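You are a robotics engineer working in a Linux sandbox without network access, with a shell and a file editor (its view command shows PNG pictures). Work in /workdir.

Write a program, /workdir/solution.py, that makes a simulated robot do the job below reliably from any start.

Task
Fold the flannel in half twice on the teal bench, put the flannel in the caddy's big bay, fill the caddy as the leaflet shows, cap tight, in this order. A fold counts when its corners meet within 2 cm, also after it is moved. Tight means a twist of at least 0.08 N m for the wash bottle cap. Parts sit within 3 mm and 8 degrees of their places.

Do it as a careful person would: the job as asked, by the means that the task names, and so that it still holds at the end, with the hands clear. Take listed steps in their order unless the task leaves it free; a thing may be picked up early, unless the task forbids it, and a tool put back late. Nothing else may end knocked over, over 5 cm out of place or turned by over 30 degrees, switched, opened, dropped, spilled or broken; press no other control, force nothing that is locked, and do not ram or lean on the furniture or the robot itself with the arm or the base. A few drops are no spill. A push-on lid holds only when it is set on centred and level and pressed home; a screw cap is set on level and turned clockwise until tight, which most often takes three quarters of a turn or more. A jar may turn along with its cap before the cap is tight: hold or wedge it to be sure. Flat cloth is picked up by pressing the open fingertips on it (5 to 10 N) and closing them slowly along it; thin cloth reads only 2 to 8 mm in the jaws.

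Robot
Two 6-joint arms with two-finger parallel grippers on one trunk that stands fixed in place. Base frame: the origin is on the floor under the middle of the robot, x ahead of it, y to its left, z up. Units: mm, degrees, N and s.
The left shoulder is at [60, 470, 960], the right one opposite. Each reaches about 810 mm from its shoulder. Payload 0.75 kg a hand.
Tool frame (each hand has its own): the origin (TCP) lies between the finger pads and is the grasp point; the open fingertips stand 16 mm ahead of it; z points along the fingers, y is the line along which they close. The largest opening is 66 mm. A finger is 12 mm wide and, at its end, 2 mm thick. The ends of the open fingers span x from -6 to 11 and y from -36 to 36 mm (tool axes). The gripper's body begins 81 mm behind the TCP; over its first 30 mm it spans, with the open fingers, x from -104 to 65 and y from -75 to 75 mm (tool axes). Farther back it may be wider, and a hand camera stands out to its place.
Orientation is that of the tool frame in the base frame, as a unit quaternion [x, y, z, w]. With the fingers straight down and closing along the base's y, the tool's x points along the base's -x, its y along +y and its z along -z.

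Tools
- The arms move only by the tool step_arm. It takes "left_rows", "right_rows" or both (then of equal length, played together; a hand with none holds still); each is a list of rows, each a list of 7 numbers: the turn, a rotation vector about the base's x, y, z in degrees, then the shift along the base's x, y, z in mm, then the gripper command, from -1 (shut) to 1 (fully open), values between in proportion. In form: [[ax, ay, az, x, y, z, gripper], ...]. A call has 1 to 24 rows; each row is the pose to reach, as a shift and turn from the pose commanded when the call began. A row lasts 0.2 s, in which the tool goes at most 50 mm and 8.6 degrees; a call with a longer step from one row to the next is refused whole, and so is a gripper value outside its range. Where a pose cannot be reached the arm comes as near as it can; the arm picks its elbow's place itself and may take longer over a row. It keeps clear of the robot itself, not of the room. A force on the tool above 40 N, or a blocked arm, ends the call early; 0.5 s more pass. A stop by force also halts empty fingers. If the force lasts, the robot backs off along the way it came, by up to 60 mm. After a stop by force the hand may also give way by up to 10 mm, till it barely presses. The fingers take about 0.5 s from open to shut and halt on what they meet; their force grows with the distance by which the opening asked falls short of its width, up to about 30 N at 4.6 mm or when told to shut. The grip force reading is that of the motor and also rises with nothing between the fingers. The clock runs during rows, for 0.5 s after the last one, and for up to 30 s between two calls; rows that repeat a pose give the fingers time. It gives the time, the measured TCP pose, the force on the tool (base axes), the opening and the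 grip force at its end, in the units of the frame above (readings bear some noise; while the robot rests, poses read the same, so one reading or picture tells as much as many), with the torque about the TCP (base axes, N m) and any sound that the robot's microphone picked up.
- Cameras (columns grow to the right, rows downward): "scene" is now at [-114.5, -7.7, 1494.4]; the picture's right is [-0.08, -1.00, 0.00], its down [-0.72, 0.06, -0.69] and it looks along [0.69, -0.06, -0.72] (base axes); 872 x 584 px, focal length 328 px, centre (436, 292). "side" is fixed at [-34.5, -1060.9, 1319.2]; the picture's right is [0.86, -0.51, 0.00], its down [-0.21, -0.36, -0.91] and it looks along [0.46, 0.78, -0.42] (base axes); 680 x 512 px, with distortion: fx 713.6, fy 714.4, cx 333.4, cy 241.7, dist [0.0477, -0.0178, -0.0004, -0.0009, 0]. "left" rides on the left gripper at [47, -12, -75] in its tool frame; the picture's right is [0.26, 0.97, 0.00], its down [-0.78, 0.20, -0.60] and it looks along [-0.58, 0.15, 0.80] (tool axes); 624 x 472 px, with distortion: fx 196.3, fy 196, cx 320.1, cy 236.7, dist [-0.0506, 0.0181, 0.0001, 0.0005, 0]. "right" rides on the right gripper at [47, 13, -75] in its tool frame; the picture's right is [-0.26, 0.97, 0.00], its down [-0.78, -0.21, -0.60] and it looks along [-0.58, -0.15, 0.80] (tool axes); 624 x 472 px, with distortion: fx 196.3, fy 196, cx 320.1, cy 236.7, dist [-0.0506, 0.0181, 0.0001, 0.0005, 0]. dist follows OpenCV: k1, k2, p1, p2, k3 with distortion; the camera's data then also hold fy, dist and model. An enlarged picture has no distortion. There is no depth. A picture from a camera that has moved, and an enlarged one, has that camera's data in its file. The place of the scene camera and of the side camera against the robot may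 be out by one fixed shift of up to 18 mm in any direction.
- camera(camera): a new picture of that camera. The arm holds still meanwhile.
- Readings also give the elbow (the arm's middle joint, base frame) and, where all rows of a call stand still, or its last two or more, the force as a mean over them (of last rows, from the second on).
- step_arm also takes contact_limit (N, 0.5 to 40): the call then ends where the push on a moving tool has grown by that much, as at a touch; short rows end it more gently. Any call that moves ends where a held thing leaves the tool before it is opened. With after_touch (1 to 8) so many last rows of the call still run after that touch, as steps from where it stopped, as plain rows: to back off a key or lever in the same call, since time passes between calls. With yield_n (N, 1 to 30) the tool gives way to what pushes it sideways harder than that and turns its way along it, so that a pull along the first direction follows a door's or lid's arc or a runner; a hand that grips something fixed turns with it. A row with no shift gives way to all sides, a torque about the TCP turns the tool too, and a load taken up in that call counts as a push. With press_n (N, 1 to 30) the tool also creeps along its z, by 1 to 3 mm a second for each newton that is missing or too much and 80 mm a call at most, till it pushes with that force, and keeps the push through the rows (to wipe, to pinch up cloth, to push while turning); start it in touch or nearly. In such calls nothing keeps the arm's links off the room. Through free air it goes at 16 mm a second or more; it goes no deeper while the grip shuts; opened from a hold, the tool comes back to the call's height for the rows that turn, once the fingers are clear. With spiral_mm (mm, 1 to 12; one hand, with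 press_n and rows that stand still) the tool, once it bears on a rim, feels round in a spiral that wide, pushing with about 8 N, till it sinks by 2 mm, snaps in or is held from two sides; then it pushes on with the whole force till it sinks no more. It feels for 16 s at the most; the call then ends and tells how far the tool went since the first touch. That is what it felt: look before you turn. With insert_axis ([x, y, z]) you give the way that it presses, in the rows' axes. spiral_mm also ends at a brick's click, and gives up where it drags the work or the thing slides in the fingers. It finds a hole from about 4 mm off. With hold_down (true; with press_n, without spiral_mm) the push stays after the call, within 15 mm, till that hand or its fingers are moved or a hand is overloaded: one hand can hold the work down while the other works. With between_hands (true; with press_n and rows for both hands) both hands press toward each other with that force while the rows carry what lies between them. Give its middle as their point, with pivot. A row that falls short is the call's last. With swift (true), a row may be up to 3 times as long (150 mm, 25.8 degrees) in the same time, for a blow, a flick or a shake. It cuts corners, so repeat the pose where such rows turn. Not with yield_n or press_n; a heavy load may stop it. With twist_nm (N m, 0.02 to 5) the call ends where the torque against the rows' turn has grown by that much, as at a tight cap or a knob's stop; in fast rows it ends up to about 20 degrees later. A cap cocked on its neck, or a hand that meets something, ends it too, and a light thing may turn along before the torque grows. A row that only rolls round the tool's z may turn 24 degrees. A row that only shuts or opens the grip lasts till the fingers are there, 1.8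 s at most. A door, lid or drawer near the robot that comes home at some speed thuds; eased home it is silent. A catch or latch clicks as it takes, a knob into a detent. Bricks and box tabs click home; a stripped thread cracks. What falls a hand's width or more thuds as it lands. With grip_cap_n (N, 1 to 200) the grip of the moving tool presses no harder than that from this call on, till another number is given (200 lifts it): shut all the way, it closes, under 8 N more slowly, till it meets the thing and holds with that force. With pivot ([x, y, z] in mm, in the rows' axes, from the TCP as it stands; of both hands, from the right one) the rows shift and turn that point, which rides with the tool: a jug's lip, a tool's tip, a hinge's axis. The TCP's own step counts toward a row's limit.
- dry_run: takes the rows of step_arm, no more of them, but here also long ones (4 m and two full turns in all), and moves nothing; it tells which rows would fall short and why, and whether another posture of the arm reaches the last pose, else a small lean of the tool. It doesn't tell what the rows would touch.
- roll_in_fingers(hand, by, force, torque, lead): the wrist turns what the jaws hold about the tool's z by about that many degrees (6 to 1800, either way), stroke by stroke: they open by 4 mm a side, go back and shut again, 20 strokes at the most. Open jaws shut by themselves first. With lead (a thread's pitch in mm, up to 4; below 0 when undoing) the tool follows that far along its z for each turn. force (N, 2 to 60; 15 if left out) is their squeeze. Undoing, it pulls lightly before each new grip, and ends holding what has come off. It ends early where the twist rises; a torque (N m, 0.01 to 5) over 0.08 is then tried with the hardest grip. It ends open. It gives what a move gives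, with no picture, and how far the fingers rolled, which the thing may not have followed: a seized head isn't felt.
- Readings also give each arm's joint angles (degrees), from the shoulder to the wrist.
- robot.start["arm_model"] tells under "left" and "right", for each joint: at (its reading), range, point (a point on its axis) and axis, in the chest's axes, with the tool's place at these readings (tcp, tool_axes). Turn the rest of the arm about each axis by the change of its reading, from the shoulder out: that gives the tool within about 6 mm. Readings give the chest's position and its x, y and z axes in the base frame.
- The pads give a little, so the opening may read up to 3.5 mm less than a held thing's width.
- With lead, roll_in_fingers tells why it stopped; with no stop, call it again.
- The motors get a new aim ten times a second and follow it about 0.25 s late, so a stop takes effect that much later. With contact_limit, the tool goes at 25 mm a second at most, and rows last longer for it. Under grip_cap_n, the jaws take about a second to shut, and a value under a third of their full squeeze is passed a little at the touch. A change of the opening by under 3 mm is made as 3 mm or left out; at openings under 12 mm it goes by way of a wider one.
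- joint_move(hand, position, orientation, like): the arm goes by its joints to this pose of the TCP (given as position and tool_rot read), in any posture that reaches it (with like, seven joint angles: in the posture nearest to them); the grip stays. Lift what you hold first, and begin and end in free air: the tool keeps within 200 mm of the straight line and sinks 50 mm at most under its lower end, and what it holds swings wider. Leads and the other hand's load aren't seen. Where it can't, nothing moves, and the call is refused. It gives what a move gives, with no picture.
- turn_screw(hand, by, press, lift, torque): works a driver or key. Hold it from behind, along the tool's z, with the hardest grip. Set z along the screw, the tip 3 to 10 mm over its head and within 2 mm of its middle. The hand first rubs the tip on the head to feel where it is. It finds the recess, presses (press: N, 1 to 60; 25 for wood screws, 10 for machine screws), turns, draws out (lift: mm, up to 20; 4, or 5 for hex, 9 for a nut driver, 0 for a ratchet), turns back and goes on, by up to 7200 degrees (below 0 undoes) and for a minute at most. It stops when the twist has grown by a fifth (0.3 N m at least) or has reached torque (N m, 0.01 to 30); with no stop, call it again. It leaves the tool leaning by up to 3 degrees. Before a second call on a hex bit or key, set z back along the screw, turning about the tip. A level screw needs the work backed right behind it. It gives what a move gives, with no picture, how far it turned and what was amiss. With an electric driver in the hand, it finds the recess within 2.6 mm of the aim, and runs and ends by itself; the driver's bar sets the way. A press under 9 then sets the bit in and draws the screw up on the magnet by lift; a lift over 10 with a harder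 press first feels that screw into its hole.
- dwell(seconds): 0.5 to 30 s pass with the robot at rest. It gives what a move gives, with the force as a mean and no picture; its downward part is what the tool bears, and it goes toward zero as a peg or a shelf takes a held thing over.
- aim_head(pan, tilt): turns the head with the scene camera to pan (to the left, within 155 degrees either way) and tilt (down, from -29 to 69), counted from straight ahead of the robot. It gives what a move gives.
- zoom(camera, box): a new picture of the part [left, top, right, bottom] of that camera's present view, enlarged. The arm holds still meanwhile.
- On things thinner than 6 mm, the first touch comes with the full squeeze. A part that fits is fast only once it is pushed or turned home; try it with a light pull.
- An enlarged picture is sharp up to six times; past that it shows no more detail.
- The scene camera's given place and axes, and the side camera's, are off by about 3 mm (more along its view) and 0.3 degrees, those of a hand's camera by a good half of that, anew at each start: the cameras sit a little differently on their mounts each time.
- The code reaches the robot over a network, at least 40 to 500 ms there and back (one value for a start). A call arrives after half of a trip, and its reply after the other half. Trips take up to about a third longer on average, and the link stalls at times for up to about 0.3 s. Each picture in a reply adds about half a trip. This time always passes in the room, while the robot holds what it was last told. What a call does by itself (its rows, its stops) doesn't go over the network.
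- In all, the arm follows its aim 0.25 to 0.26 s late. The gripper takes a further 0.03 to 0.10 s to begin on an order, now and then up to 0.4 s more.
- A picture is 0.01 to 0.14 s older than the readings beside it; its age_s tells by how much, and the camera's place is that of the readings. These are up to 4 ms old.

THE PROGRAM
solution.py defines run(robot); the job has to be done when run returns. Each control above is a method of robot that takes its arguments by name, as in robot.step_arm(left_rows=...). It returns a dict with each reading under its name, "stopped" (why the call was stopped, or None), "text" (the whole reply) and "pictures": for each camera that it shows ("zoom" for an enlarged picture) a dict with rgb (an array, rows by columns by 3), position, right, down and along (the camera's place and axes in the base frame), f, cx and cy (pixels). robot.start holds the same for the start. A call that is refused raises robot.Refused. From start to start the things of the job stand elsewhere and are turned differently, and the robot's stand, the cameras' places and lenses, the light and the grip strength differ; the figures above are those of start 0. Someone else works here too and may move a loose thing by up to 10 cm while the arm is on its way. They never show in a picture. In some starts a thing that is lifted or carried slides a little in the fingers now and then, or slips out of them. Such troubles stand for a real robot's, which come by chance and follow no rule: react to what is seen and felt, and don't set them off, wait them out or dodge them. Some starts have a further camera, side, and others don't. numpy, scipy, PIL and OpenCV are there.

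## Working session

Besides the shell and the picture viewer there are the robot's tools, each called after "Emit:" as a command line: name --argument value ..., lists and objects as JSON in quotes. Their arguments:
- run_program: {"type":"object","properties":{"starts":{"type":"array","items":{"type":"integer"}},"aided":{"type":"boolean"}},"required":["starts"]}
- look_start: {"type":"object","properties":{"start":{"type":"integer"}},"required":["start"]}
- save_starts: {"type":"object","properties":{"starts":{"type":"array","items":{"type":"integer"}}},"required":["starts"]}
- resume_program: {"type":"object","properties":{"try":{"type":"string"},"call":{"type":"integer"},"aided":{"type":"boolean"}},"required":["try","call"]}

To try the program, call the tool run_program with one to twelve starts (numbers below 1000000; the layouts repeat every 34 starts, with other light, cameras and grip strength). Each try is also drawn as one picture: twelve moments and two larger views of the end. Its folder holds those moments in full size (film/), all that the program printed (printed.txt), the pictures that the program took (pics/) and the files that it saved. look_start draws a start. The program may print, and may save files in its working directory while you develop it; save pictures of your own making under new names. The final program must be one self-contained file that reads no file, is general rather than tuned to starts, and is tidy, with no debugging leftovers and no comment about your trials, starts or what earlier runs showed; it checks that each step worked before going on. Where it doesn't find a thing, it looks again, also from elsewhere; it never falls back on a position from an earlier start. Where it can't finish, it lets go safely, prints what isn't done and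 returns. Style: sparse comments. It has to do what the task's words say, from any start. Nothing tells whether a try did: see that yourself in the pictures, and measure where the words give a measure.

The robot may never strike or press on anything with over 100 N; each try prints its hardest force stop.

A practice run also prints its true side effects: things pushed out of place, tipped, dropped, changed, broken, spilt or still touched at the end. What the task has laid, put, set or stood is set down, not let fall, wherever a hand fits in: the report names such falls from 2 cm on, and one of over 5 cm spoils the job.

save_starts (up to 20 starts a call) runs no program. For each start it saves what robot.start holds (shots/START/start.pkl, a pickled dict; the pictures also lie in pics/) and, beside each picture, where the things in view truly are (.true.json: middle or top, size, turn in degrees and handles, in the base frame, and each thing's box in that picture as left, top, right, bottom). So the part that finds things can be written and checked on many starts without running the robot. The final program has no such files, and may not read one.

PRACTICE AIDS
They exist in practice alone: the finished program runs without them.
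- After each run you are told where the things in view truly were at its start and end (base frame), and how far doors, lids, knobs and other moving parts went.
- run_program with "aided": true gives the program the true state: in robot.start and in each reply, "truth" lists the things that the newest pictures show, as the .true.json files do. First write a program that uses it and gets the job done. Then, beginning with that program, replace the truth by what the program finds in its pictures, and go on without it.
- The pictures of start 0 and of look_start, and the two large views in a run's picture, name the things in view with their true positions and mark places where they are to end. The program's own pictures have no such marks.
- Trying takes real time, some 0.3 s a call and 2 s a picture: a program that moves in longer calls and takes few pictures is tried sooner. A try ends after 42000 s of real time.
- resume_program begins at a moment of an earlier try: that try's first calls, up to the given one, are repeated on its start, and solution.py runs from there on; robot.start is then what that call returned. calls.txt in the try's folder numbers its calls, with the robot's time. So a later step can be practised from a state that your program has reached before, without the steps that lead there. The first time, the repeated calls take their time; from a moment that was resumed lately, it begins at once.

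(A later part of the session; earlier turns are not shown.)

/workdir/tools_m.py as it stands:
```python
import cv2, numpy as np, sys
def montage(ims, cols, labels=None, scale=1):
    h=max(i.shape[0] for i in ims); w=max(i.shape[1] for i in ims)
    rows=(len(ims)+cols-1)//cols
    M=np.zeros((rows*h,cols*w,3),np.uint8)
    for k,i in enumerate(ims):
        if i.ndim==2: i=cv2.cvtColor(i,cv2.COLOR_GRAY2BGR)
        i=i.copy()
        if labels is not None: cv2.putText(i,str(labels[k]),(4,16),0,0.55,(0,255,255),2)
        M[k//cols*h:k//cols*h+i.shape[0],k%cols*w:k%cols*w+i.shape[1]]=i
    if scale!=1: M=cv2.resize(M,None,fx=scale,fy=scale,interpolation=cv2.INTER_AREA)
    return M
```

Emit:
run_program --starts '[9]' --aided true

```text
start 9: the program ran to its end; ended at 142 s after 91 calls; force stops 0; side effects: none; picture: runs/005_start9/film.png
truly, at the start (base frame, mm): flannel middle [475.0, 216.0, 741.0], its own corners [[327.0, 381.0, 741.0], [310.0, 80.0, 741.0], [613.0, 57.0, 741.0], [630.0, 358.0, 743.0]], 100% lying open; teal bench top [570.0, 30.0, 740.0], turned -90.0 degrees; caddy's big bay top [501.0, -120.0, 748.0], turned -90.0 degrees; velvet record brush middle [295.0, -314.0, 758.0], turned -89.0 degrees; record wash bottle middle [475.0, -273.0, 780.0], turned -32.0 degrees; record weight middle [428.0, -413.0, 758.0], turned -83.0 degrees; spindle adapter middle [529.0, -392.0, 749.0], turned 111.0 degrees; spindle adapter middle [599.0, -304.0, 749.0], turned 91.0 degrees; stylus brush middle [384.0, -315.0, 760.0], turned -133.0 degrees; wash bottle cap middle [245.0, -268.0, 749.0], turned -85.0 degrees; brush stand middle [545.0, -285.0, 749.0], turned 180.0 degrees; record care caddy middle [435.0, -120.0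, 761.0], turned -90.0 degrees
truly, at the end (base frame, mm): flannel middle [475.0, 216.0, 741.0], its own corners [[327.0, 381.0, 741.0], [310.0, 80.0, 741.0], [613.0, 57.0, 741.0], [630.0, 358.0, 743.0]], 100% lying open; teal bench top [570.0, 30.0, 740.0], turned -90.0 degrees; caddy's big bay top [501.0, -120.0, 748.0], turned -90.0 degrees; velvet record brush middle [295.0, -314.0, 758.0], turned -89.0 degrees; record wash bottle middle [475.0, -273.0, 780.0], turned -32.0 degrees; record weight middle [428.0, -413.0, 758.0], turned -83.0 degrees; spindle adapter middle [529.0, -392.0, 749.0], turned 111.0 degrees; spindle adapter middle [599.0, -304.0, 749.0], turned 91.0 degrees; stylus brush middle [384.0, -315.0, 760.0], turned -133.0 degrees; wash bottle cap middle [245.0, -268.0, 749.0], turned -85.0 degrees
74.8, -23.9, 79.2, 24.9]
2 err [-3.   3.   1.6] [ 1.1  0.5 -0.1] F [-6.0, 9.4, 0.0] [-0.03, -0.09, 0.06] q [58.7, 44.2, 0.0, 57.1, -0.1, 80.0, -2.2]
3 err [-2.2 -0.9  6. ] [ 0.2  0.8 -0.9] F [-1.5, 3.0, 1.3] [-0.09, 0.01, -0.09] q [56.5, 49.8, 0.0, 57.3, -5.0, 91.0, 2.9]
4 err [-0.7  4.7 -5.3] [ 1.5  0.9 -0.3] F [5.2, -6.9, -2.0] [0.07, 0.01, -0.09] q [57.7, 35.0, 0.0, 81.7, 0.0, 65.1, 38.8]
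5 err [ -6.3   4.5 -15.3] [ 2.2  1.8 -0.6] F [1.3, 0.0, -2.9] [0.09, 0.09, -0.04] q [49.8, 31.5, 0.0, 82.6, -10.3, 40.8, 62.3]
6 err [0.6 2.6 6.9] [0.6 0.2 0.3] F [-0.8, 1.9, 2.0] [-0.05, -0.05, 0.08] q [59.6, 32.9, 0.0, 86.6, -0.1, 61.2, 60.3]
7 err [ 0.7  4.6 -1.4] [ 1.5  0.6 -0.2] F [-4.3, 11.3, -1.1] [-0.09, -0.04, -0.01] q [66.7, 48.7, 0.0, 47.6, 0.4, 71.9, 63.2]
8 err [-3.6  1.7 -5. ] [ 1.4  1.2 -0.2] F [4.2, -6.9, -2.3] [0.07, 0.04, 0.11] q [58.0, 35.1, 0.0, 85.2, 0.2, 61.6, 18.9]
9 err [-2.9  0.9  3.1] [ 1.1  0.2 -1. ] F [1.0, -1.6, 0.8] [0.09, -0.04, -0.11] q [55.6, 35.5, 0.0, 84.6, 17.8, 52.7, 71.1]
10 err [0.1 6.  1.5] [ 1.   0.7 -0.2] F [-4.2, 8.0, 0.0] [-0.06, 0.01, -0.05] q [59.1, 41.6, 0.0, 65.5, 0.1, 74.2, 96.6]
11 err [-0.9  4.8 -0.7] [1.2 0.6 0.3] F [-4.6, 11.3, -0.3] [-0.03, 0.05, 0.11] q [70.9, 50.5, 0.0, 50.0, -22.5, 74.3, 73.4]
12 err [-4.1  2.4 -0.3] [ 1.2  0.9 -0.3] F [-5.2, 9.6, 1.0] [0.0, -0.06, 0.1] q [58.0, 54.7, 0.0, 46.8, 0.1, 80.0, -3.8]
13 err [-2.5  0.9 -6.2] [ 1.6  1.2 -0.9] F [2.3, -3.6, -1.8] [-0.08, -0.02, -0.08] q [49.6, 31.4, 0.0, 71.5, 15.5, 78.1, 46.1]
14 err [-1.   5.2  0.3] [1.1 0.8 0.2] F [-3.8, 7.8, 1.0] [0.07, 0.05, 0.11] q [62.2, 51.6, 0.0, 51.9, 0.3, 77.9, -14.8]
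15 err [ -4.8   3.4 -11.9] [ 1.8  1.3 -1. ] F [5.6, -10.7, -2.2] [0.05, 0.06, -0.09] q [60.6, 50.0, 0.0, 59.1, -11.3, 68.1, 16.5]
16 err [ -5.2   4.  -13.3] [ 2.3  1.3 -0.8] F [2.4, -4.1, -2.2] [0.0, -0.02, -0.04] q [58.5, 49.6, 0.0, 52.5, -0.1, 80.6, 64.8]
17 err [  1.7   4.7 -12.1] [2.  1.1 0.4] F [6.0, -11.3, -1.0] [0.08, 0.03, 0.07] q [62.7, 42.0, 0.0, 62.7, 4.1, 63.1, 41.1]
18 err [-3.9  2.9  1.9] [ 1.1  0.6 -1.1] F [-4.8, 6.5, 0.9] [-0.06, -0.05, -0.1] q [55.4, 43.7, 0.0, 67.7, -0.1, 70.0, 92.5]
19 err [-5.4  2.   0.2] [ 1.1  1.  -0.3] F [-6.1, 6.9, 0.8] [0.04, 0.05, 0.08] q [52.8, 50.6, 0.0, 50.0, -2.9, 80.3, 46.8]
20 err [-4.8  1.4  0.8] [ 0.8  0.8 -0.3] F [-4.6, 6.0, 0.5] [0.05, 0.01, 0.07] q [52.5, 51.2, 0.0, 48.7, 0.1, 81.1, 31.8]
21 err [ -3.2   5.5 -10.6] [1.6 1.6 0.2] F [8.6, -7.7, -2.5] [0.1, 0.03, 0.04] q [41.9, 48.7, 0.0, 61.2, 10.9, 68.8, 15.0]
```

```bash
cd /workdir; ls runs/005_start9 ; head -24 runs/005_start9/printed.txt; python3 -c "
from tools_m import *
import pickle
L=[l for l in pickle.load(open('runs/005_start9/log.pkl','rb')) if l['kind']=='pic']
ims=[l['r']['pictures'][l['side']]['rgb'][...,::-1] for l in L]
print(L[0]['r'].keys())
ks=[0,1,2,3,5,6,9,22,25]
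cv2.imwrite('tmp/a.png',montage([ims[k] for k in ks],3,ks,1))
"
```

```text
calls.txt
film
film.png
log.pkl
pics
printed.txt
solution.py
 err [-1.8 -2.6  4.9] [-0.3  0.9 -0.3] F [-4.5, -2.1, -2.8] [0.02, -0.05, 0.11] q [-18.1, -13.9, 0.0, 106.0, 0.1, 88.9, -18.5]
0 err [-1.4 -6.2 -2.2] [-1.   0.7  0.5] F [-5.1, -7.0, 0.8] [0.05, -0.08, 0.08] q [50.5, 42.9, 0.0, 70.0, 0.0, 68.3, 79.7]
1 err [ 1.3 -3.5 -1.1] [-0.8  0.8 -0.7] F [-7.3, -9.6, -0.6] [0.07, -0.07, -0.08] q [51.4, 55.6, 0.0, 41.0, -4.5, 110.8, 24.5]
2 err [-0.8  1.7 -5.8] [-1.2  1.5  0.6] F [6.5, 4.1, -1.0] [-0.07, 0.04, 0.06] q [36.3, 16.4, 0.0, 93.1, -0.1, 72.3, 43.2]
3 err [-3.  1. -2.] [-0.9  1.2 -0. ] F [4.6, 3.7, -3.0] [-0.06, 0.1, -0.07] q [32.4, 9.0, 0.0, 124.4, 8.5, 32.4, 39.0]
4 err [ 0.3 -2.9 -2.5] [-1.   0.9 -0.4] F [-7.5, -8.0, -2.0] [0.08, -0.02, -0.09] q [51.5, 38.2, 0.0, 57.6, 0.1, 85.5, 0.4]
5 err [ 0.1 -3.2 -9.5] [-1.7  1.3  0.3] F [3.3, 3.8, -1.4] [0.12, -0.03, 0.04] q [51.7, 35.1, 0.0, 75.7, 15.1, 75.6, 80.9]
6 err [-4.4 -3.8 -1.3] [-1.1  1.1  0.7] F [-5.0, -6.9, 0.8] [-0.01, 0.1, 0.08] q [48.5, 44.5, 0.0, 66.7, 0.1, 70.3, 92.2]
7 err [ 3.1 -1.9 -5.7] [-1.4  1.  -0.7] F [5.4, 6.6, -1.6] [0.06, -0.08, -0.08] q [50.6, 28.3, 0.0, 80.8, 5.6, 92.7, 17.5]
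8 err [-1.7  2.1 -7.2] [-1.4  1.5  0.9] F [5.9, 6.0, -0.6] [-0.03, 0.1, 0.12] q [41.7, 21.3, 0.0, 86.7, 0.1, 74.1, 70.1]
9 err [-2.   2.3  0.7] [-0.4  0.8 -0. ] F [1.2, 1.5, 0.6] [0.02, 0.04, -0.12] q [39.6, 23.9, 0.0, 102.8, -32.2, 52.3, -3.1]
10 err [ 1.  -3.7 -3.5] [-0.9  0.9  0.5] F [-3.8, -3.4, -0.6] [-0.08, 0.03, 0.09] q [43.2, 47.2, 0.0, 43.2, -0.1, 90.9, 26.7]
11 err [  0.6  -4.5 -12. ] [-1.7  1.8  0.1] F [-0.7, -1.0, -1.5] [0.12, 0.0, 0.07] q [45.4, 46.7, 0.0, 48.7, -5.0, 102.2, 55.5]
12 err [ 1.3 -6.1 -2.5] [-1.2  0.9  0.4] F [-6.2, -8.0, 0.8] [-0.06, 0.01, 0.08] q [45.7, 54.2, 0.0, 48.3, -0.1, 79.0, 74.2]
13 err [-3.2 -0.8 -7.1] [-0.9  1.2  0.2] F [6.1, 3.9, -3.7] [-0.01, -0.08, -0.07] q [33.6, 31.5, 0.0, 96.7, 31.0, 59.6, -28.4]
14 err [-1.4 -4.5 -1.7] [-0.8  1.1 -0.1] F [-5.5, -5.4, 1.2] [0.06, 0.02, 0.05] q [38.6, 41.8, 0.0, 66.5, 0.1, 73.1, -19.1]
15 err [ 0.2 -3.3 -6.1] [-1.6  0.8  0.3] F [3.3, 4.3, -3.1] [0.08, 0.02, 0.07] q [62.3, 30.7, 0.0, 94.4, -13.0, 58.4, 95.9]
16 err [-5.1 -2.5 -9.1] [-1.2  2.2  0.1] F [0.0, -0.3, -4.0] [0.03, -0.1, -0.04] q [29.2, 20.2, 0.0, 96.9, 0.1, 65.3, 78.2]
17 err [ 1.3 -3.5 -1.3] [-1.   0.8 -0.6] F [2.8, 2.6, 0.9] [-0.08, 0.04, -0.07] q [51.3, 15.1, 0.0, 109.6, 2.7, 48.6, -1.4]
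18 err [-4.4 -1.9 -0.8] [-0.7  1.1  0.1] F [-7.3, -5.8, 0.1] [0.08, 0.0, -0.07] q [38.7, 42.0, 0.0, 71.4, 0.0, 67.9, -24.9]
19 err [ 0.5 -4.2 -1. ] [-1.   1.   0.3] F [-3.3, -9.0, 0.3] [0.07, 0.09, 0.11] q [65.0, 45.6, 0.0, 62.9, -19.4, 87.6, 81.9]
20 err [-3.1 -5.2 -9.1] [-1.5  1.5 -0.2] F [0.1, 0.0, -1.7] [-0.08, 0.04, -0.07] q [41.4, 40.7, 0.0, 72.7, -0.1, 68.7, 38.9]
21 err [-1.4 -3.9 -6.1] [-1.3  1.3 -0.2] F [5.4, 3.9, -1.3] [-0.08, 0.08, -0.06] q [42.4, 24.3, 0.0, 106.0, 5.8, 39.0, -29.1]
0 err [-1.   4.9 -0.4] [1.  0.8 0.3] F [-6.9, 9.8, -0.1] [-0.06, -0.01, 0.09] q [53.7, 51.9, 0.0, 52.3, 0.1, 77.1, 5.2]
dict_keys(['stopped', 'taken', 'truth', 'pictures'])
```

View /workdir/tmp/a.png

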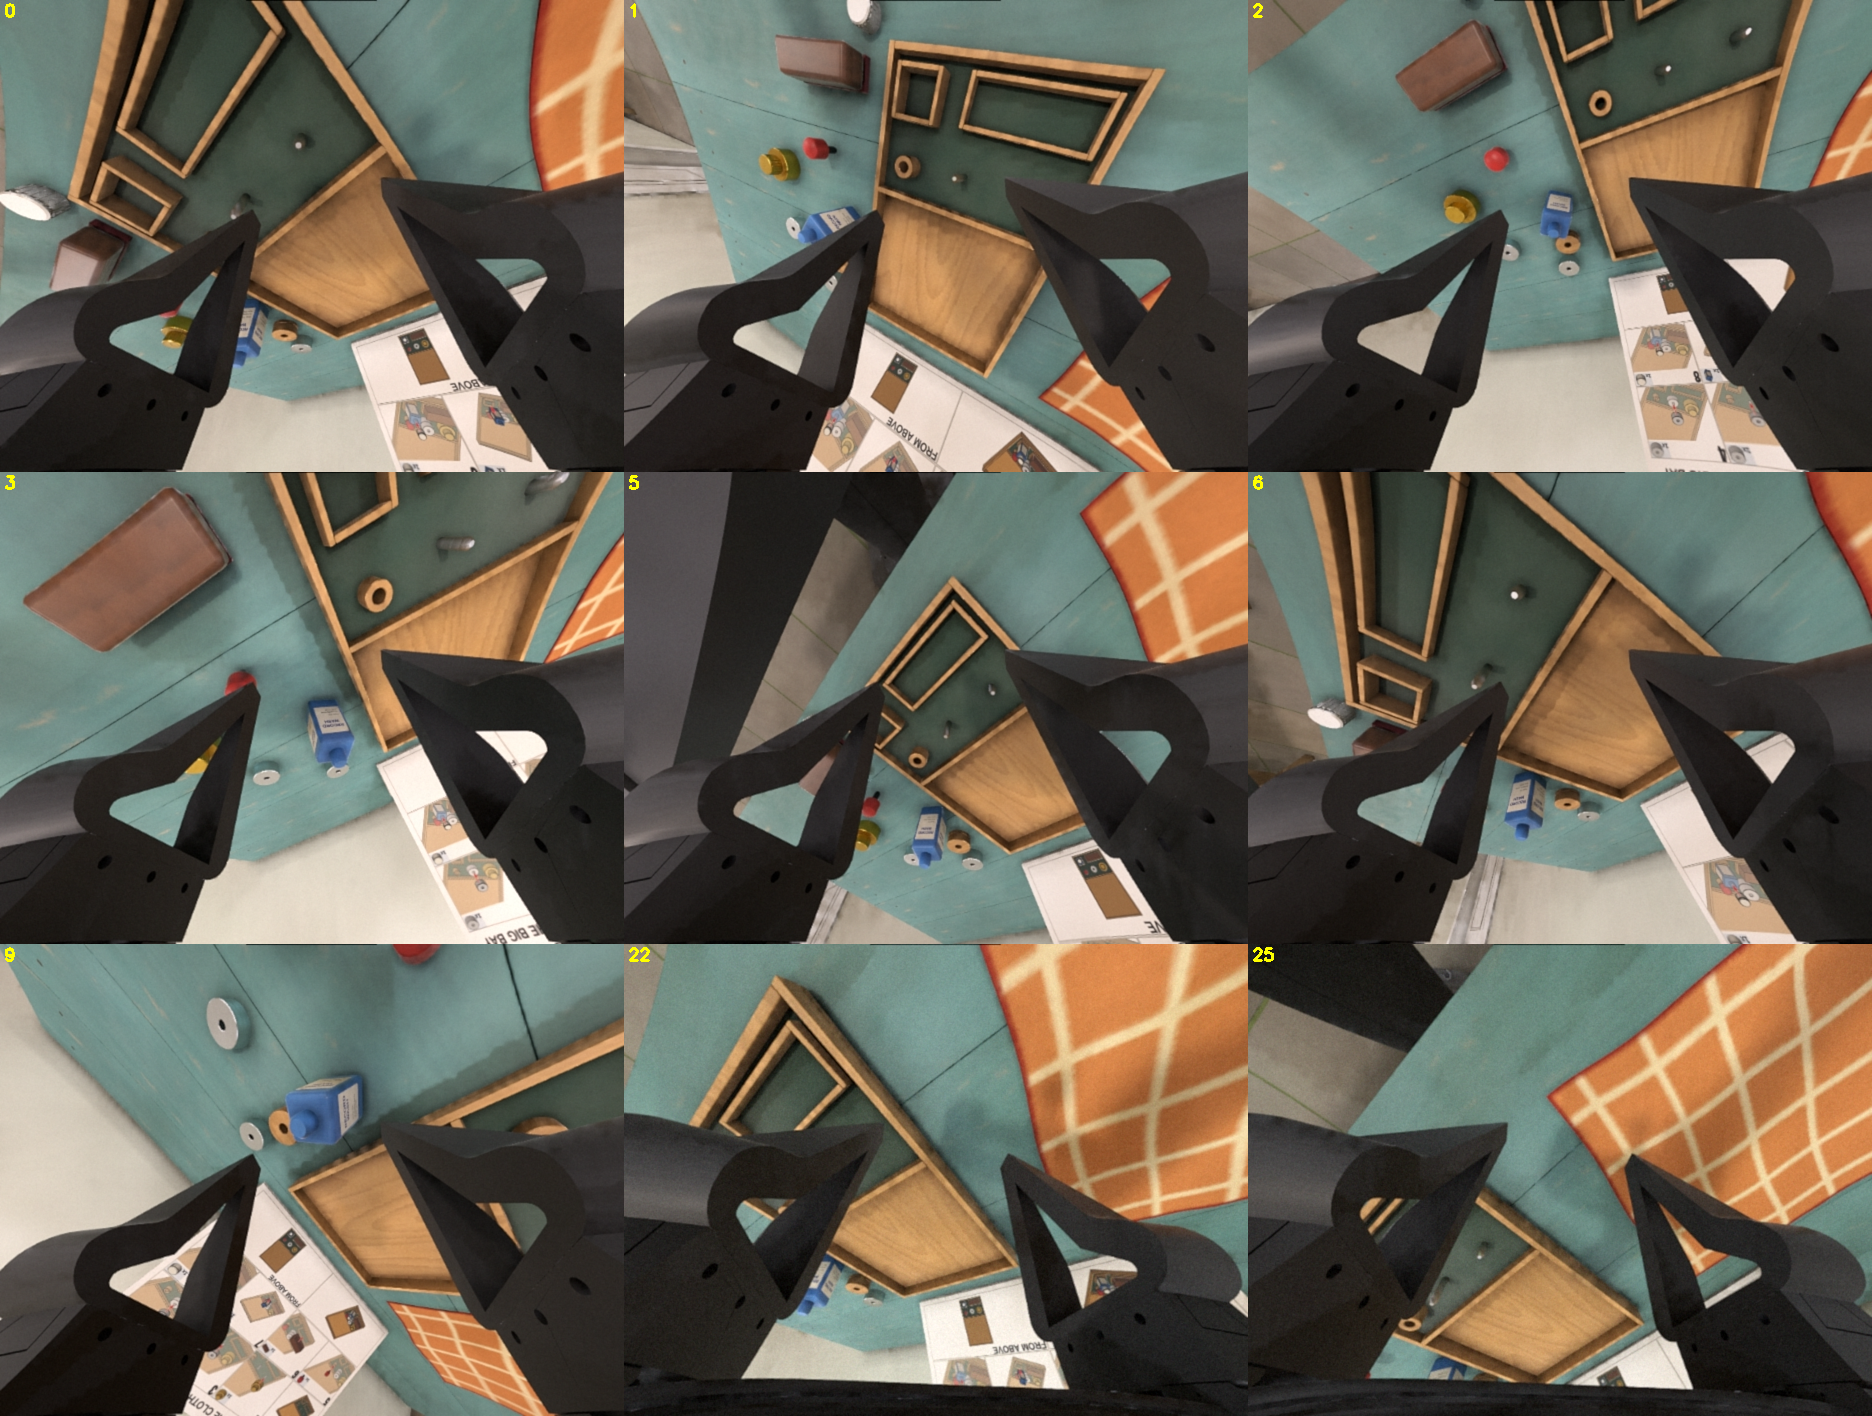

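```bash
cd /workdir && python3 - <<'E'
import json,numpy as np
def un(n,u,v,z):
    p=json.load(open(f'runs/004_start9/pics/{n}.json'))
    d=np.array(p['along'])+np.array(p['right'])*(u-p['cx'])/p['f']+np.array(p['down'])*(v-p['cy'])/p['f']
    o=np.array(p['position']); return (o+d*(z-o[2])/d[2]-[435,-120,740]).round(1)
n='013_zoom'
print('long',[un(n,*a,758) for a in[(129,368),(554,336),(580,484),(142,518)]])
print('longin',[un(n,*a,758) for a in[(147,379),(538,349),(563,473),(157,503)]])
print('sq',[un(n,*a,764) for a in[(638,303),(813,290),(851,441),(669,458)]])
print('sock',un(n,693,160,764),un(n,652,160,764),un(n,671,160,764),un(n,690,196,748))
print('pegs',un(n,232,209,768),un(n,232,250,748),un(n,477,167,783),un(n,471,232,748))
print('div',un(n,84,111,764),un(n,86,126,764),un(n,785,59,764),un(n,788,73,764),un(n,88,148,748),un(n,784,97,748))
print('near',un(n,120,549,764),un(n,122,569,764),un(n,94,570,764))
E
```

```text
long [array([-102.5,   83.3,   18. ]), array([-102.6,  -28.2,   18. ]), array([-146.2,  -27.5,   18. ]), array([-146.1,   83.5,   18. ])]
longin [array([-106.2,   78.9,   18. ]), array([-106.1,  -23.4,   18. ]), array([-142.7,  -23.8,   18. ]), array([-142.2,   79.4,   18. ])]
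sq [array([-98.3, -50.6,  24. ]), array([-98.3, -97.1,  24. ]), array([-143.4,  -96.8,   24. ]), array([-144.2,  -50. ,   24. ])]
sock [-54.7 -73.7  24. ] [-53.8 -62.7  24. ] [-54.2 -67.8  24. ] [-55.6 -74.7   8. ]
pegs [-62.4  52.6  28. ] [-62.1  52.2   8. ] [-65.  -11.8  43. ] [-62.  -13.1   8. ]
div [-24.1  89.4  24. ] [-29.2  89.2  24. ] [ -23.3 -105.8   24. ] [ -28.2 -105.6   24. ] [-25.2  88.7   8. ] [ -24.8 -107.5    8. ]
near [-157.4   89.8   24. ] [-162.9   89.8   24. ] [-162.6   96.6   24. ]
```

View /workdir/runs/004_start9/pics/012_zoom.png

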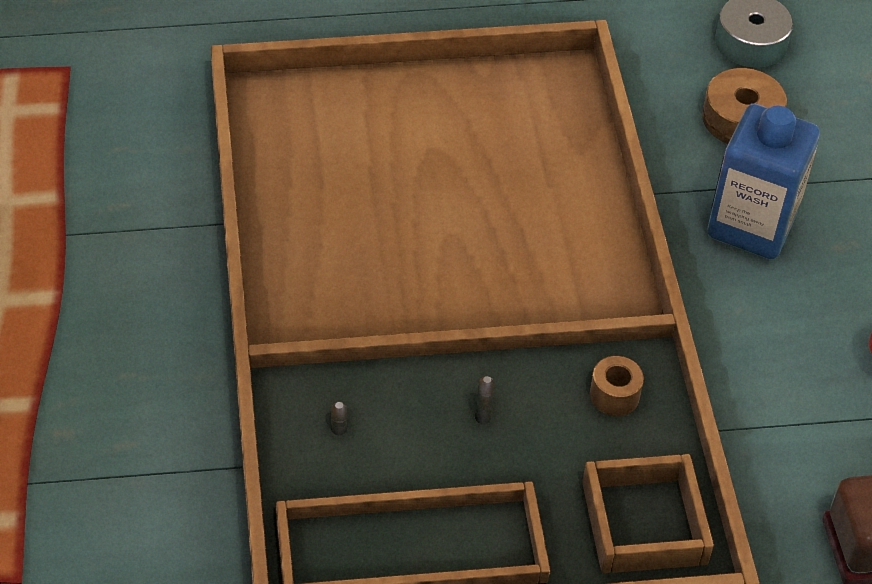

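```bash
mkdir -p /workdir/dev && cd /workdir/dev && cat > geo0.py <<'E'
import numpy as np, cv2
from scipy.spatial.transform import Rotation as Rot
from scipy.ndimage import map_coordinates, gaussian_filter1d
class Cam:
    def __init__(s,p):
        s.rgb=p.get('rgb'); 
        R=np.column_stack([p['right'],p['down'],p['along']]).astype(float)
        u,_,vt=np.linalg.svd(R); s.R=u@vt; s.t=np.array(p['position'],float)
        s.f=np.array([p['f'],p.get('fy',p['f'])],float); s.c=np.array([p['cx'],p['cy']],float)
        s.dist=np.array(p.get('dist',[0]*5),float)
    def moved(s,x):
        c=Cam.__new__(Cam); c.__dict__.update(s.__dict__)
        c.R=s.R@Rot.from_rotvec(x[:3]).as_matrix(); c.t=s.t+s.R@x[3:6]; return c
    def proj(s,P):
        X=(np.asarray(P,float)-s.t)@s.R; z=np.maximum(X[...,2],1e-3)
        x,y=X[...,0]/z,X[...,1]/z; r2=np.minimum(x*x+y*y,6); k1,k2,p1,p2,k3=s.dist
        g=1+r2*(k1+r2*(k2+r2*k3))
        return np.stack([x*g+2*p1*x*y+p2*(r2+2*x*x),y*g+p1*(r2+2*y*y)+2*p2*x*y],-1)*s.f+s.c
    def rays(s,uv):
        d=(np.asarray(uv,float)-s.c)/s.f; x,y=d[...,0].copy(),d[...,1].copy(); k1,k2,p1,p2,k3=s.dist
        if s.dist.any():
          for _ in range(12):
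            r2=x*x+y*y; g=1+r2*(k1+r2*(k2+r2*k3))
            x,y=(d[...,0]-2*p1*x*y-p2*(r2+2*x*x))/g,(d[...,1]-p1*(r2+2*y*y)-2*p2*x*y)/g
        D=np.stack([x,y,np.ones_like(x)],-1)@s.R.T
        return D/np.linalg.norm(D,axis=-1,keepdims=True)
    def on(s,uv,z):
        D=s.rays(uv); return s.t+D*((z-s.t[2])/D[...,2])[...,None]
P0=dict(H=24,div0=-32,div1=-26,divH=24,lx=-125,ly=36,la=22,lb=56,lw=4,lH=18,sx=-122,sy=-66,sa=23,sw=4,sH=24,F=8.5,wx=158,wy=96,ox=165,oy=103)
def boxes(p):
    B=[]
    def frame(x,y,a,b,wa,wb,z0,z1):
        B.extend([[[x-a,y-b,z0],[x-a+wa,y+b,z1]],[[x+a-wa,y-b,z0],[x+a,y+b,z1]],[[x-a,y-b,z0],[x+a,y-b+wb,z1]],[[x-a,y+b-wb,z0],[x+a,y+b,z1]]])
    frame(0,0,p['ox'],p['oy'],p['ox']-p['wx'],p['oy']-p['wy'],0,p['H'])
    B.append([[p['div0'],-p['wy'],p['F']],[p['div1'],p['wy'],p['divH']]])
    frame(p['lx'],p['ly'],p['la'],p['lb'],p['lw'],p['lw'],p['F'],p['lH'])
    frame(p['sx'],p['sy'],p['sa'],p['sa'],p['sw'],p['sw'],p['F'],p['sH'])
    B.append([[p['div1'],-p['wy'],0],[p['wx'],p['wy'],8]])
    B.append([[-p['wx'],-p['wy'],0],[p['div1'],p['wy'],p['F']]])
    return np.array(B,float)
def cast(B,o,D):
    with np.errstate(all='ignore'):
        a=(B[None,:,0]-o)/D[:,None]; b=(B[None,:,1]-o)/D[:,None]
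    n=np.minimum(a,b).max(-1); f=np.maximum(a,b).min(-1)
    n=np.where((n<=f)&(n>0),n,np.inf)
    k=n.argmin(1); t=n[np.arange(len(D)),k]
    return np.where(np.isfinite(t),k,-1),t
def samples(B,step=4):
    # (box, fractions xyz, axis)
    S=[]
    for i,(lo,hi) in enumerate(B[:-2]):
        for ax in range(3):
            n=max(1,int((hi[ax]-lo[ax])/step)); o=[a for a in range(3) if a!=ax]
            for s0 in (0,1):
                for s1 in (0,1):
                    for k in range(n):
                        f=[0,0,0]; f[ax]=(k+.5)/n; f[o[0]]=s0; f[o[1]]=s1; S.append([i,*f,ax])
    S=np.array(S)
    extra=[]
    # inner foot of outer walls
    return S
def pts(B,S):
    i=S[:,0].astype(int); P=B[i,0]+S[:,1:4]*(B[i,1]-B[i,0])
    return P
def edges(cam,B,S,gap=2.5):
    P=pts(B,S); ax=S[:,4].astype(int); T=np.eye(3)[ax]
    uv=cam.proj(P); h,w=cam.rgb.shape[:2]
    ok=(uv[:,0]>6)&(uv[:,0]<w-7)&(uv[:,1]>6)&(uv[:,1]<h-7)&(((P-cam.t)@cam.R)[:,2]>20)
    idx=np.nonzero(ok)[0]; P,T,uv=P[idx],T[idx],uv[idx]
    t=cam.proj(P+T*.5)-uv; t/=np.linalg.norm(t,axis=1,keepdims=True)+1e-9; n=np.stack([-t[:,1],t[:,0]],1)
    d=np.linalg.norm(P-cam.t,axis=1)
    _,tt=cast(B,cam.t,(P-cam.t)/d[:,None]); vis=tt>d-.05
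    def wood(o):
        k,_=cast(B,cam.t,cam.rays(uv+n*o)); return (k>=0)&(k<len(B)-1)
    a,a2,b,b2=wood(.3),wood(gap),wood(-.3),wood(-gap)
    keep=vis&(a==a2)&(b==b2)&(a!=b)
    n=n*np.where(a,1,-1)[:,None]
    return idx[keep],uv[keep],n[keep]
def search(W,uv,n,rng,thr=5):
    o=np.arange(-rng-2,rng+2.01,.5)
    g=uv[:,None]+n[:,None]*o[None,:,None]; t=np.stack([-n[:,1],n[:,0]],1)
    prof=sum(map_coordinates(W,[g[...,1]+k*t[:,1:2],g[...,0]+k*t[:,0:1]],order=1,mode='nearest') for k in(-1,0,1))/3
    d=gaussian_filter1d(prof,1.6,axis=1,order=1)*2
    sc=d[:,4:-4]*np.exp(-.5*(o[4:-4]/rng)**2); k=sc.argmax(1)+4; r=np.arange(len(uv))
    a,b,c=d[r,k-1],d[r,k],d[r,k+1]
    ok=(b>=a)&(b>=c)&(b>thr)
    off=o[k]+.5*np.clip(.5*(a-c)/np.minimum(a-2*b+c,-1e-6),-1,1)
    return off,ok,b
def woodness(rgb):
    f=rgb.astype(np.float32); return f[...,0]-f[...,1]
def fit(cam,B,S,W,ranges=(8,5,3,2,2),mask=None):
    for rng in ranges:
        idx,uv,n=edges(cam,B,S)
        if mask is not None:
            m=~mask[uv[:,1].astype(int),uv[:,0].astype(int)]; idx,uv,n=idx[m],uv[m],n[m]
        if len(idx)<20: return cam,None
        off,ok,st=search(W,uv,n,rng); tot=len(idx)
        idx,n,q=idx[ok],n[ok],(uv+n*off[:,None])[ok]; P=pts(B,S)[idx]
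        if len(idx)<20: return cam,None
        for it in range(4):
            uv=cam.proj(P); r=((uv-q)*n).sum(1)
            E=np.diag([1e-4]*3+[1e-2]*3)
            J=np.stack([((cam.moved(e).proj(P)-uv)*n).sum(1)/e.sum() for e in E],1)
            w=1/(1+(r/(.15*rng if it else .4*rng))**2)
            A=J.T@(J*w[:,None])+np.diag([100]*3+[1e-2]*3)
            cam=cam.moved(-np.linalg.solve(A,J.T@(w*r)))
    r=((cam.proj(P)-q)*n).sum(1)
    return cam,dict(idx=idx,q=q,n=n,r=r,inl=(abs(r)<.7).sum(),tot=tot,cov=np.linalg.inv(A))
def coarse(cam,B,S,W,deg=8,mask=None):
    idx,uv,n=edges(cam,B,S)
    if mask is not None:
        m=~mask[uv[:,1].astype(int),uv[:,0].astype(int)]; idx,uv,n=idx[m],uv[m],n[m]
    idx,n=idx[::2],n[::2]; P=pts(B,S)[idx]
    Wb=cv2.GaussianBlur(W,(0,0),2.0); gx=cv2.Sobel(Wb,cv2.CV_32F,1,0)/8; gy=cv2.Sobel(Wb,cv2.CV_32F,0,1)/8
    g=np.radians(np.arange(-deg,deg+.01,.8)); X=np.array([[a,b,c] for a in g for b in g for c in g[::2]])
    Rm=Rot.from_rotvec(X).as_matrix()
    Q=np.einsum('nj,kji->kni',(P-cam.t)@cam.R,Rm)@cam.R.T+cam.t
    uv=cam.proj(Q); h,w=W.shape; u=np.clip(uv[...,0].round().astype(int),0,w-1); v=np.clip(uv[...,1].round().astype(int),0,h-1)
    sc=np.clip(gx[v,u]*n[:,0]+gy[v,u]*n[:,1],-4,4).mean(1)
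    return cam.moved(np.r_[X[sc.argmax()],0,0,0])
E
cat > ba.py <<'E'
import sys,pickle,json; sys.path.insert(0,'..')
from geo0 import *; from tools_m import *
from scipy.optimize import least_squares
L=[l for l in pickle.load(open('../runs/005_start9/log.pkl','rb')) if l['kind']=='pic']
C=np.array([435,-120,740.])
masks={}
for sd in('left','right'):
    st=np.stack([l['r']['pictures'][sd]['rgb'] for l in L if l['side']==sd]).astype(np.float32)
    ch=np.percentile(st.max(-1)-st.min(-1),70,axis=0); masks[sd]=cv2.dilate(cv2.morphologyEx((ch<18).astype(np.uint8),cv2.MORPH_OPEN,np.ones((3,3))),np.ones((9,9)))>0
p=dict(P0); B=boxes(p); S=samples(B)
V=[]
for l in L:
    c=Cam(l['r']['pictures'][l['side']]); c.t=c.t-C; W=woodness(c.rgb); m=masks[l['side']]
    V.append(dict(c0=c,c=coarse(c,B,S,W,mask=m),W=W,m=m,l=l))
for n in('012','013'):
    d=json.load(open(f'../runs/004_start9/pics/{n}_zoom.json')); d['rgb']=cv2.imread(f'../runs/004_start9/pics/{n}_zoom.png')[...,::-1]
    c=Cam(d); c.t=c.t-C+[-1,7.5,0]; V.append(dict(c0=c,c=c,W=cv2.GaussianBlur(woodness(c.rgb),(0,0),1),m=None,l=None))
keys=[k for k in p if k not in('ox','oy')]
for rnd in range(4):
    B=boxes(p)
    for v in V: v['c'],v['i']=fit(v['c'],B,S,v['W'],(8,5,3,2,2) if rnd<2 else (3,2,2),v['m'])
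    G=[v for v in V if v['i'] and v['i']['inl']>0.4*v['i']['tot']]
    print(rnd,len(G),[ (v['i']['inl'],v['i']['tot']) if v['i'] else None for v in V] if rnd in(0,3) else '')
    for it in range(3):
        A=np.eye(len(keys))*1e-2; b=np.zeros(len(keys)); B=boxes(p); Ps=pts(B,S)
        dP=[pts(boxes({**p,k:p[k]+.01}),S) for k in keys]
        for v in G:
            i=v['i']; c=v['c']; uv=c.proj(Ps[i['idx']]); r=((uv-i['q'])*i['n']).sum(1); w=1/(1+(r/.6)**2)
            Jm=np.stack([((c.proj(d[i['idx']])-uv)*i['n']).sum(1)/.01 for d in dP],1)
            Jc=np.stack([((c.moved(e).proj(Ps[i['idx']])-uv)*i['n']).sum(1)/e.sum() for e in np.diag([1e-4]*3+[1e-2]*3)],1)
            sw=np.sqrt(w)[:,None]; Jm,Jc,r=Jm*sw,Jc*sw,r*sw[:,0]
            Q,_=np.linalg.qr(Jc); Jm2=Jm-Q@(Q.T@Jm); A+=Jm2.T@Jm2; b+=Jm2.T@r
        d=-np.linalg.solve(A,b)
        for k,x in zip(keys,d): p[k]+=x
        break
    print({k:round(float(x),2) for k,x in p.items()})
pickle.dump((p,[(v['c0'].R,v['c0'].t,v['c'].R,v['c'].t,v['i'] and (v['i']['inl'],v['i']['tot'])) for v in V]),open('ba.pkl','wb'))
for v in V:
    if v['i']: print(np.round(v['c'].t-v['c0'].t,1),np.round(np.degrees(Rot.from_matrix(v['c'].R@v['c0'].R.T).as_rotvec()),2),v['i']['inl'],v['i']['tot'],round(np.median(abs(v['i']['r'])),2))
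ims=[]
for k in(0,1,6,22,44,45):
    v=V[k]; im=cv2.resize(v['c'].rgb[...,::-1].copy(),None,fx=1,fy=1); idx,uv,n=edges(v['c'],B,S)
    for u in uv: im[int(round(u[1])),int(round(u[0]))]=(0,0,255)
    ims.append(im)
cv2.imwrite('../tmp/a.png',montage(ims,2))
E
time python3 ba.py
```

```text
0 37 [(np.int64(162), 380), (np.int64(270), 482), (np.int64(164), 276), (np.int64(121), 288), (np.int64(230), 355), (np.int64(204), 415), (np.int64(133), 363), (np.int64(257), 422), (np.int64(214), 347), (np.int64(151), 181), (np.int64(183), 185), (np.int64(205), 318), (np.int64(137), 247), (np.int64(135), 399), (np.int64(157), 228), (np.int64(218), 469), (np.int64(117), 121), (np.int64(201), 498), (np.int64(138), 203), (np.int64(178), 498), (np.int64(147), 162), (np.int64(117), 350), (np.int64(151), 359), (np.int64(148), 236), (np.int64(149), 321), (np.int64(161), 232), (np.int64(132), 336), (np.int64(125), 144), (np.int64(88), 301), (np.int64(282), 564), (np.int64(159), 248), (np.int64(119), 363), (np.int64(72), 170), (np.int64(253), 483), (np.int64(92), 293), (np.int64(198), 478), (np.int64(214), 475), (np.int64(151), 310), (np.int64(193), 378), (np.int64(276), 605), (np.int64(79), 165), (np.int64(79), 185), (np.int64(151), 322), (np.int64(130), 228), (np.int64(249), 519), (np.int64(155), 461)]
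{'H': 23.91, 'div0': -32.03, 'div1': -26.0, 'divH': 24.71, 'lx': -127.05, 'ly': 35.99, 'la': 21.9, 'lb': 55.47, 'lw': 3.97, 'lH': 20.67, 'sx': -124.01, 'sy': -65.26, 'sa': 22.8, 'sw': 3.97, 'sH': 26.63, 'F': 11.22, 'wx': 158.75, 'wy': 96.31, 'ox': 165.0, 'oy': 103.0}
1 42 
{'H': 23.54, 'div0': -32.1, 'div1': -26.0, 'divH': 24.01, 'lx': -127.99, 'ly': 36.01, 'la': 21.87, 'lb': 55.23, 'lw': 3.95, 'lH': 21.58, 'sx': -124.95, 'sy': -64.86, 'sa': 22.72, 'sw': 4.0, 'sH': 27.54, 'F': 12.17, 'wx': 158.93, 'wy': 96.48, 'ox': 165.0, 'oy': 103.0}
2 43 
{'H': 23.13, 'div0': -32.26, 'div1': -26.0, 'divH': 22.71, 'lx': -128.64, 'ly': 36.03, 'la': 21.84, 'lb': 55.04, 'lw': 3.95, 'lH': 22.09, 'sx': -125.59, 'sy': -64.47, 'sa': 22.65, 'sw': 4.0, 'sH': 28.04, 'F': 12.74, 'wx': 158.92, 'wy': 96.53, 'ox': 165.0, 'oy': 103.0}
3 45 [(np.int64(178), 385), (np.int64(309), 484), (np.int64(169), 264), (np.int64(160), 280), (np.int64(247), 370), (np.int64(292), 426), (np.int64(153), 358), (np.int64(257), 446), (np.int64(224), 341), (np.int64(143), 179), (np.int64(182), 186), (np.int64(221), 303), (np.int64(161), 244), (np.int64(188), 398), (np.int64(158), 213), (np.int64(256), 472), (np.int64(114), 114), (np.int64(312), 499), (np.int64(138), 198), (np.int64(257), 530), (np.int64(152), 162), (np.int64(200), 343), (np.int64(194), 367), (np.int64(187), 243), (np.int64(173), 322), (np.int64(167), 242), (np.int64(204), 349), (np.int64(120), 145), (np.int64(164), 305), (np.int64(349), 586), (np.int64(186), 254), (np.int64(186), 426), (np.int64(145), 223), (np.int64(304), 501), (np.int64(147), 323), (np.int64(272), 488), (np.int64(284), 512), (np.int64(174), 334), (np.int64(227), 383), (np.int64(339), 607), (np.int64(80), 158), (np.int64(120), 192), (np.int64(152), 313), (np.int64(141), 203), (np.int64(317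), 521), (np.int64(162), 460)]
{'H': 22.81, 'div0': -32.34, 'div1': -26.0, 'divH': 21.9, 'lx': -129.13, 'ly': 36.04, 'la': 21.82, 'lb': 54.92, 'lw': 3.95, 'lH': 22.33, 'sx': -126.08, 'sy': -64.27, 'sa': 22.61, 'sw': 4.0, 'sH': 28.25, 'F': 13.02, 'wx': 158.89, 'wy': 96.58, 'ox': 165.0, 'oy': 103.0}
[ 1.3  6.5 -5.6] [-1.94 -1.8   1.16] 178 385 0.1
[-1.4  5.8 -3.7] [-1.61 -2.12  0.73] 309 484 0.09
[-3.   3.4 -4.9] [-1.78 -2.07  1.31] 169 264 0.09
[-3.4  5.7 -2. ] [-1.81 -1.17  1.9 ] 160 280 0.12
[-0.7  6.9 -2.8] [-1.77 -2.01  0.58] 247 370 0.07
[-1.5  6.6 -7.6] [-2.18 -2.02  1.17] 292 426 0.1
[ 0.   6.9 -5.6] [-2.09 -1.86  1.16] 153 358 0.08
[-1.1  4.4 -3.8] [-1.54 -2.02  1.27] 257 446 0.09
[ 1.5  4.3 -3.8] [-1.74 -1.68  1.12] 224 341 0.08
[ 0.   5.3 -0.5] [-1.24 -1.49  2.11] 143 179 0.07
[-2.3  5.6 -3.5] [-1.69 -1.89  0.31] 182 186 0.06
[-2.2  6.1 -4.4] [-1.98 -2.18  0.63] 221 303 0.09
[-2.9  5.9 -4.4] [-1.79 -2.12  0.9 ] 161 244 0.11
[ 0.2  2.4 -4.1] [-1.48 -0.92  2.27] 188 398 0.09
[-2.5  4.8 -2. ] [-1.75 -1.7   1.13] 158 213 0.05
[-2.3  3.3 -0.7] [-0.11 -1.95  1.97] 256 472 0.1
[ 2.7  4.4 -0.6] [-2.17 -0.36  1.51] 114 114 0.05
[-1.8  1.7 -3.2] [-0.43 -1.66  1.81] 312 499 0.07
[-3.1  4.3 -1.9] [-1.6  -1.81  1.41] 138 198 0.07
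[-0.3  6.1 -2.4] [-0.84 -2.38  1.25] 257 530 0.1
[-2.8  4.8 -3.6] [-1.63 -1.85  1.36] 152 162 0.08
[-2.9  3.5 -2.7] [-1.08 -1.55  2.12] 200 343 0.1
[-1.3  1.2  2.8] [-3.5   0.65 -1.14] 194 367 0.09
[-8.8 -0.7  2.1] [-2.17  2.03 -1.17] 187 243 0.09
[-2.7  0.8  0.8] [-3.57  0.6  -1.23] 173 322 0.14
[-5.4  0.7  3.4] [-3.43  1.39 -0.98] 167 242 0.12
[-5.7 -0.7  4.2] [-3.12  0.44 -0.63] 204 349 0.12
[-5.3  1.3  6.6] [-2.38 -0.06 -0.7 ] 120 145 0.1
[-4.  -0.3  5.1] [-3.29  0.69 -0.65] 164 305 0.09
[-3.4  0.4  7.1] [-3.1   0.93 -1.28] 349 586 0.12
[-7.3 -1.9  1.6] [-3.18  0.07 -0.03] 186 254 0.13
[0.4 2.2 4.6] [-4.11 -0.07 -0.02] 186 426 0.13
[-4.5 -3.9  4.6] [-2.65  0.6  -1.01] 145 223 0.13
[-5.7  0.1  4.7] [-2.28  1.8  -1.88] 304 501 0.11
[-1.   0.5  3.4] [-3.34  0.88 -1.32] 147 323 0.09
[-3.4  3.5  2. ] [-4.46 -0.39 -0.32] 272 488 0.17
[-2.   2.3 -1.2] [-4.19  0.71 -1.1 ] 284 512 0.17
[-4.9 -0.  -2.2] [-3.16  0.1  -1.15] 174 334 0.14
[-3.7  1.1  4. ] [-4.    0.7  -1.22] 227 383 0.13
[-3.1  0.6  5. ] [-3.22  0.37 -0.87] 339 607 0.14
[-10.7  -7.9  -1.8] [-1.49 -2.56 -0.54] 80 158 0.1
[-9.  -7.4 -1.3] [-1.38 -1.21 -0.87] 120 192 0.15
[-1.8 -0.5  4. ] [-3.16  0.58 -1.04] 152 313 0.11
[-1.9  1.7  6.5] [-3.04 -0.28 -0.47] 141 203 0.12
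[ 4.2 -2.8 -5.1] [ 0.2   0.12 -0.05] 317 521 0.1
[ 3.  -4.1 -5. ] [0.27 0.05 0.02] 162 460 0.09
real	0m22.197s
user	0m21.353s
sys	0m0.871s
```

```bash
cd /workdir/dev && cat > ov.py <<'E'
import sys,pickle,json; sys.path.insert(0,'..')
from geo0 import *; from tools_m import *
L=[l for l in pickle.load(open('../runs/005_start9/log.pkl','rb')) if l['kind']=='pic']
p,V=pickle.load(open('ba.pkl','rb')); B=boxes(p); S=samples(B,2)
l=L[0]; c=Cam(l['r']['pictures'][l['side']]); c.R,c.t=V[0][2],V[0][3]
K=4
def draw(c,box,K):
    im=cv2.resize(c.rgb[box[1]:box[3],box[0]:box[2],::-1].copy(),None,fx=K,fy=K,interpolation=cv2.INTER_CUBIC)
    idx,uv,n=edges(c,B,S)
    for u in uv: cv2.circle(im,tuple(((u-box[:2]+.5)*K).astype(int)),1,(255,255,255),-1)
    W=cv2.resize(np.clip(woodness(c.rgb)[box[1]:box[3],box[0]:box[2]]*2+110,0,255).astype(np.uint8),None,fx=K,fy=K,interpolation=cv2.INTER_CUBIC)
    return [im,W]
ims=draw(c,np.array([60,30,300,260]),4)
d=json.load(open(f'../runs/004_start9/pics/013_zoom.json')); d['rgb']=cv2.imread(f'../runs/004_start9/pics/013_zoom.png')[...,::-1]
c=Cam(d); c.R,c.t=V[45][2],V[45][3]
ims+=draw(c,np.array([400,124,872,584]),2)
cv2.imwrite('../tmp/a.png',montage(ims,2))
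E
python3 ov.py
```

```text
(no output)
```

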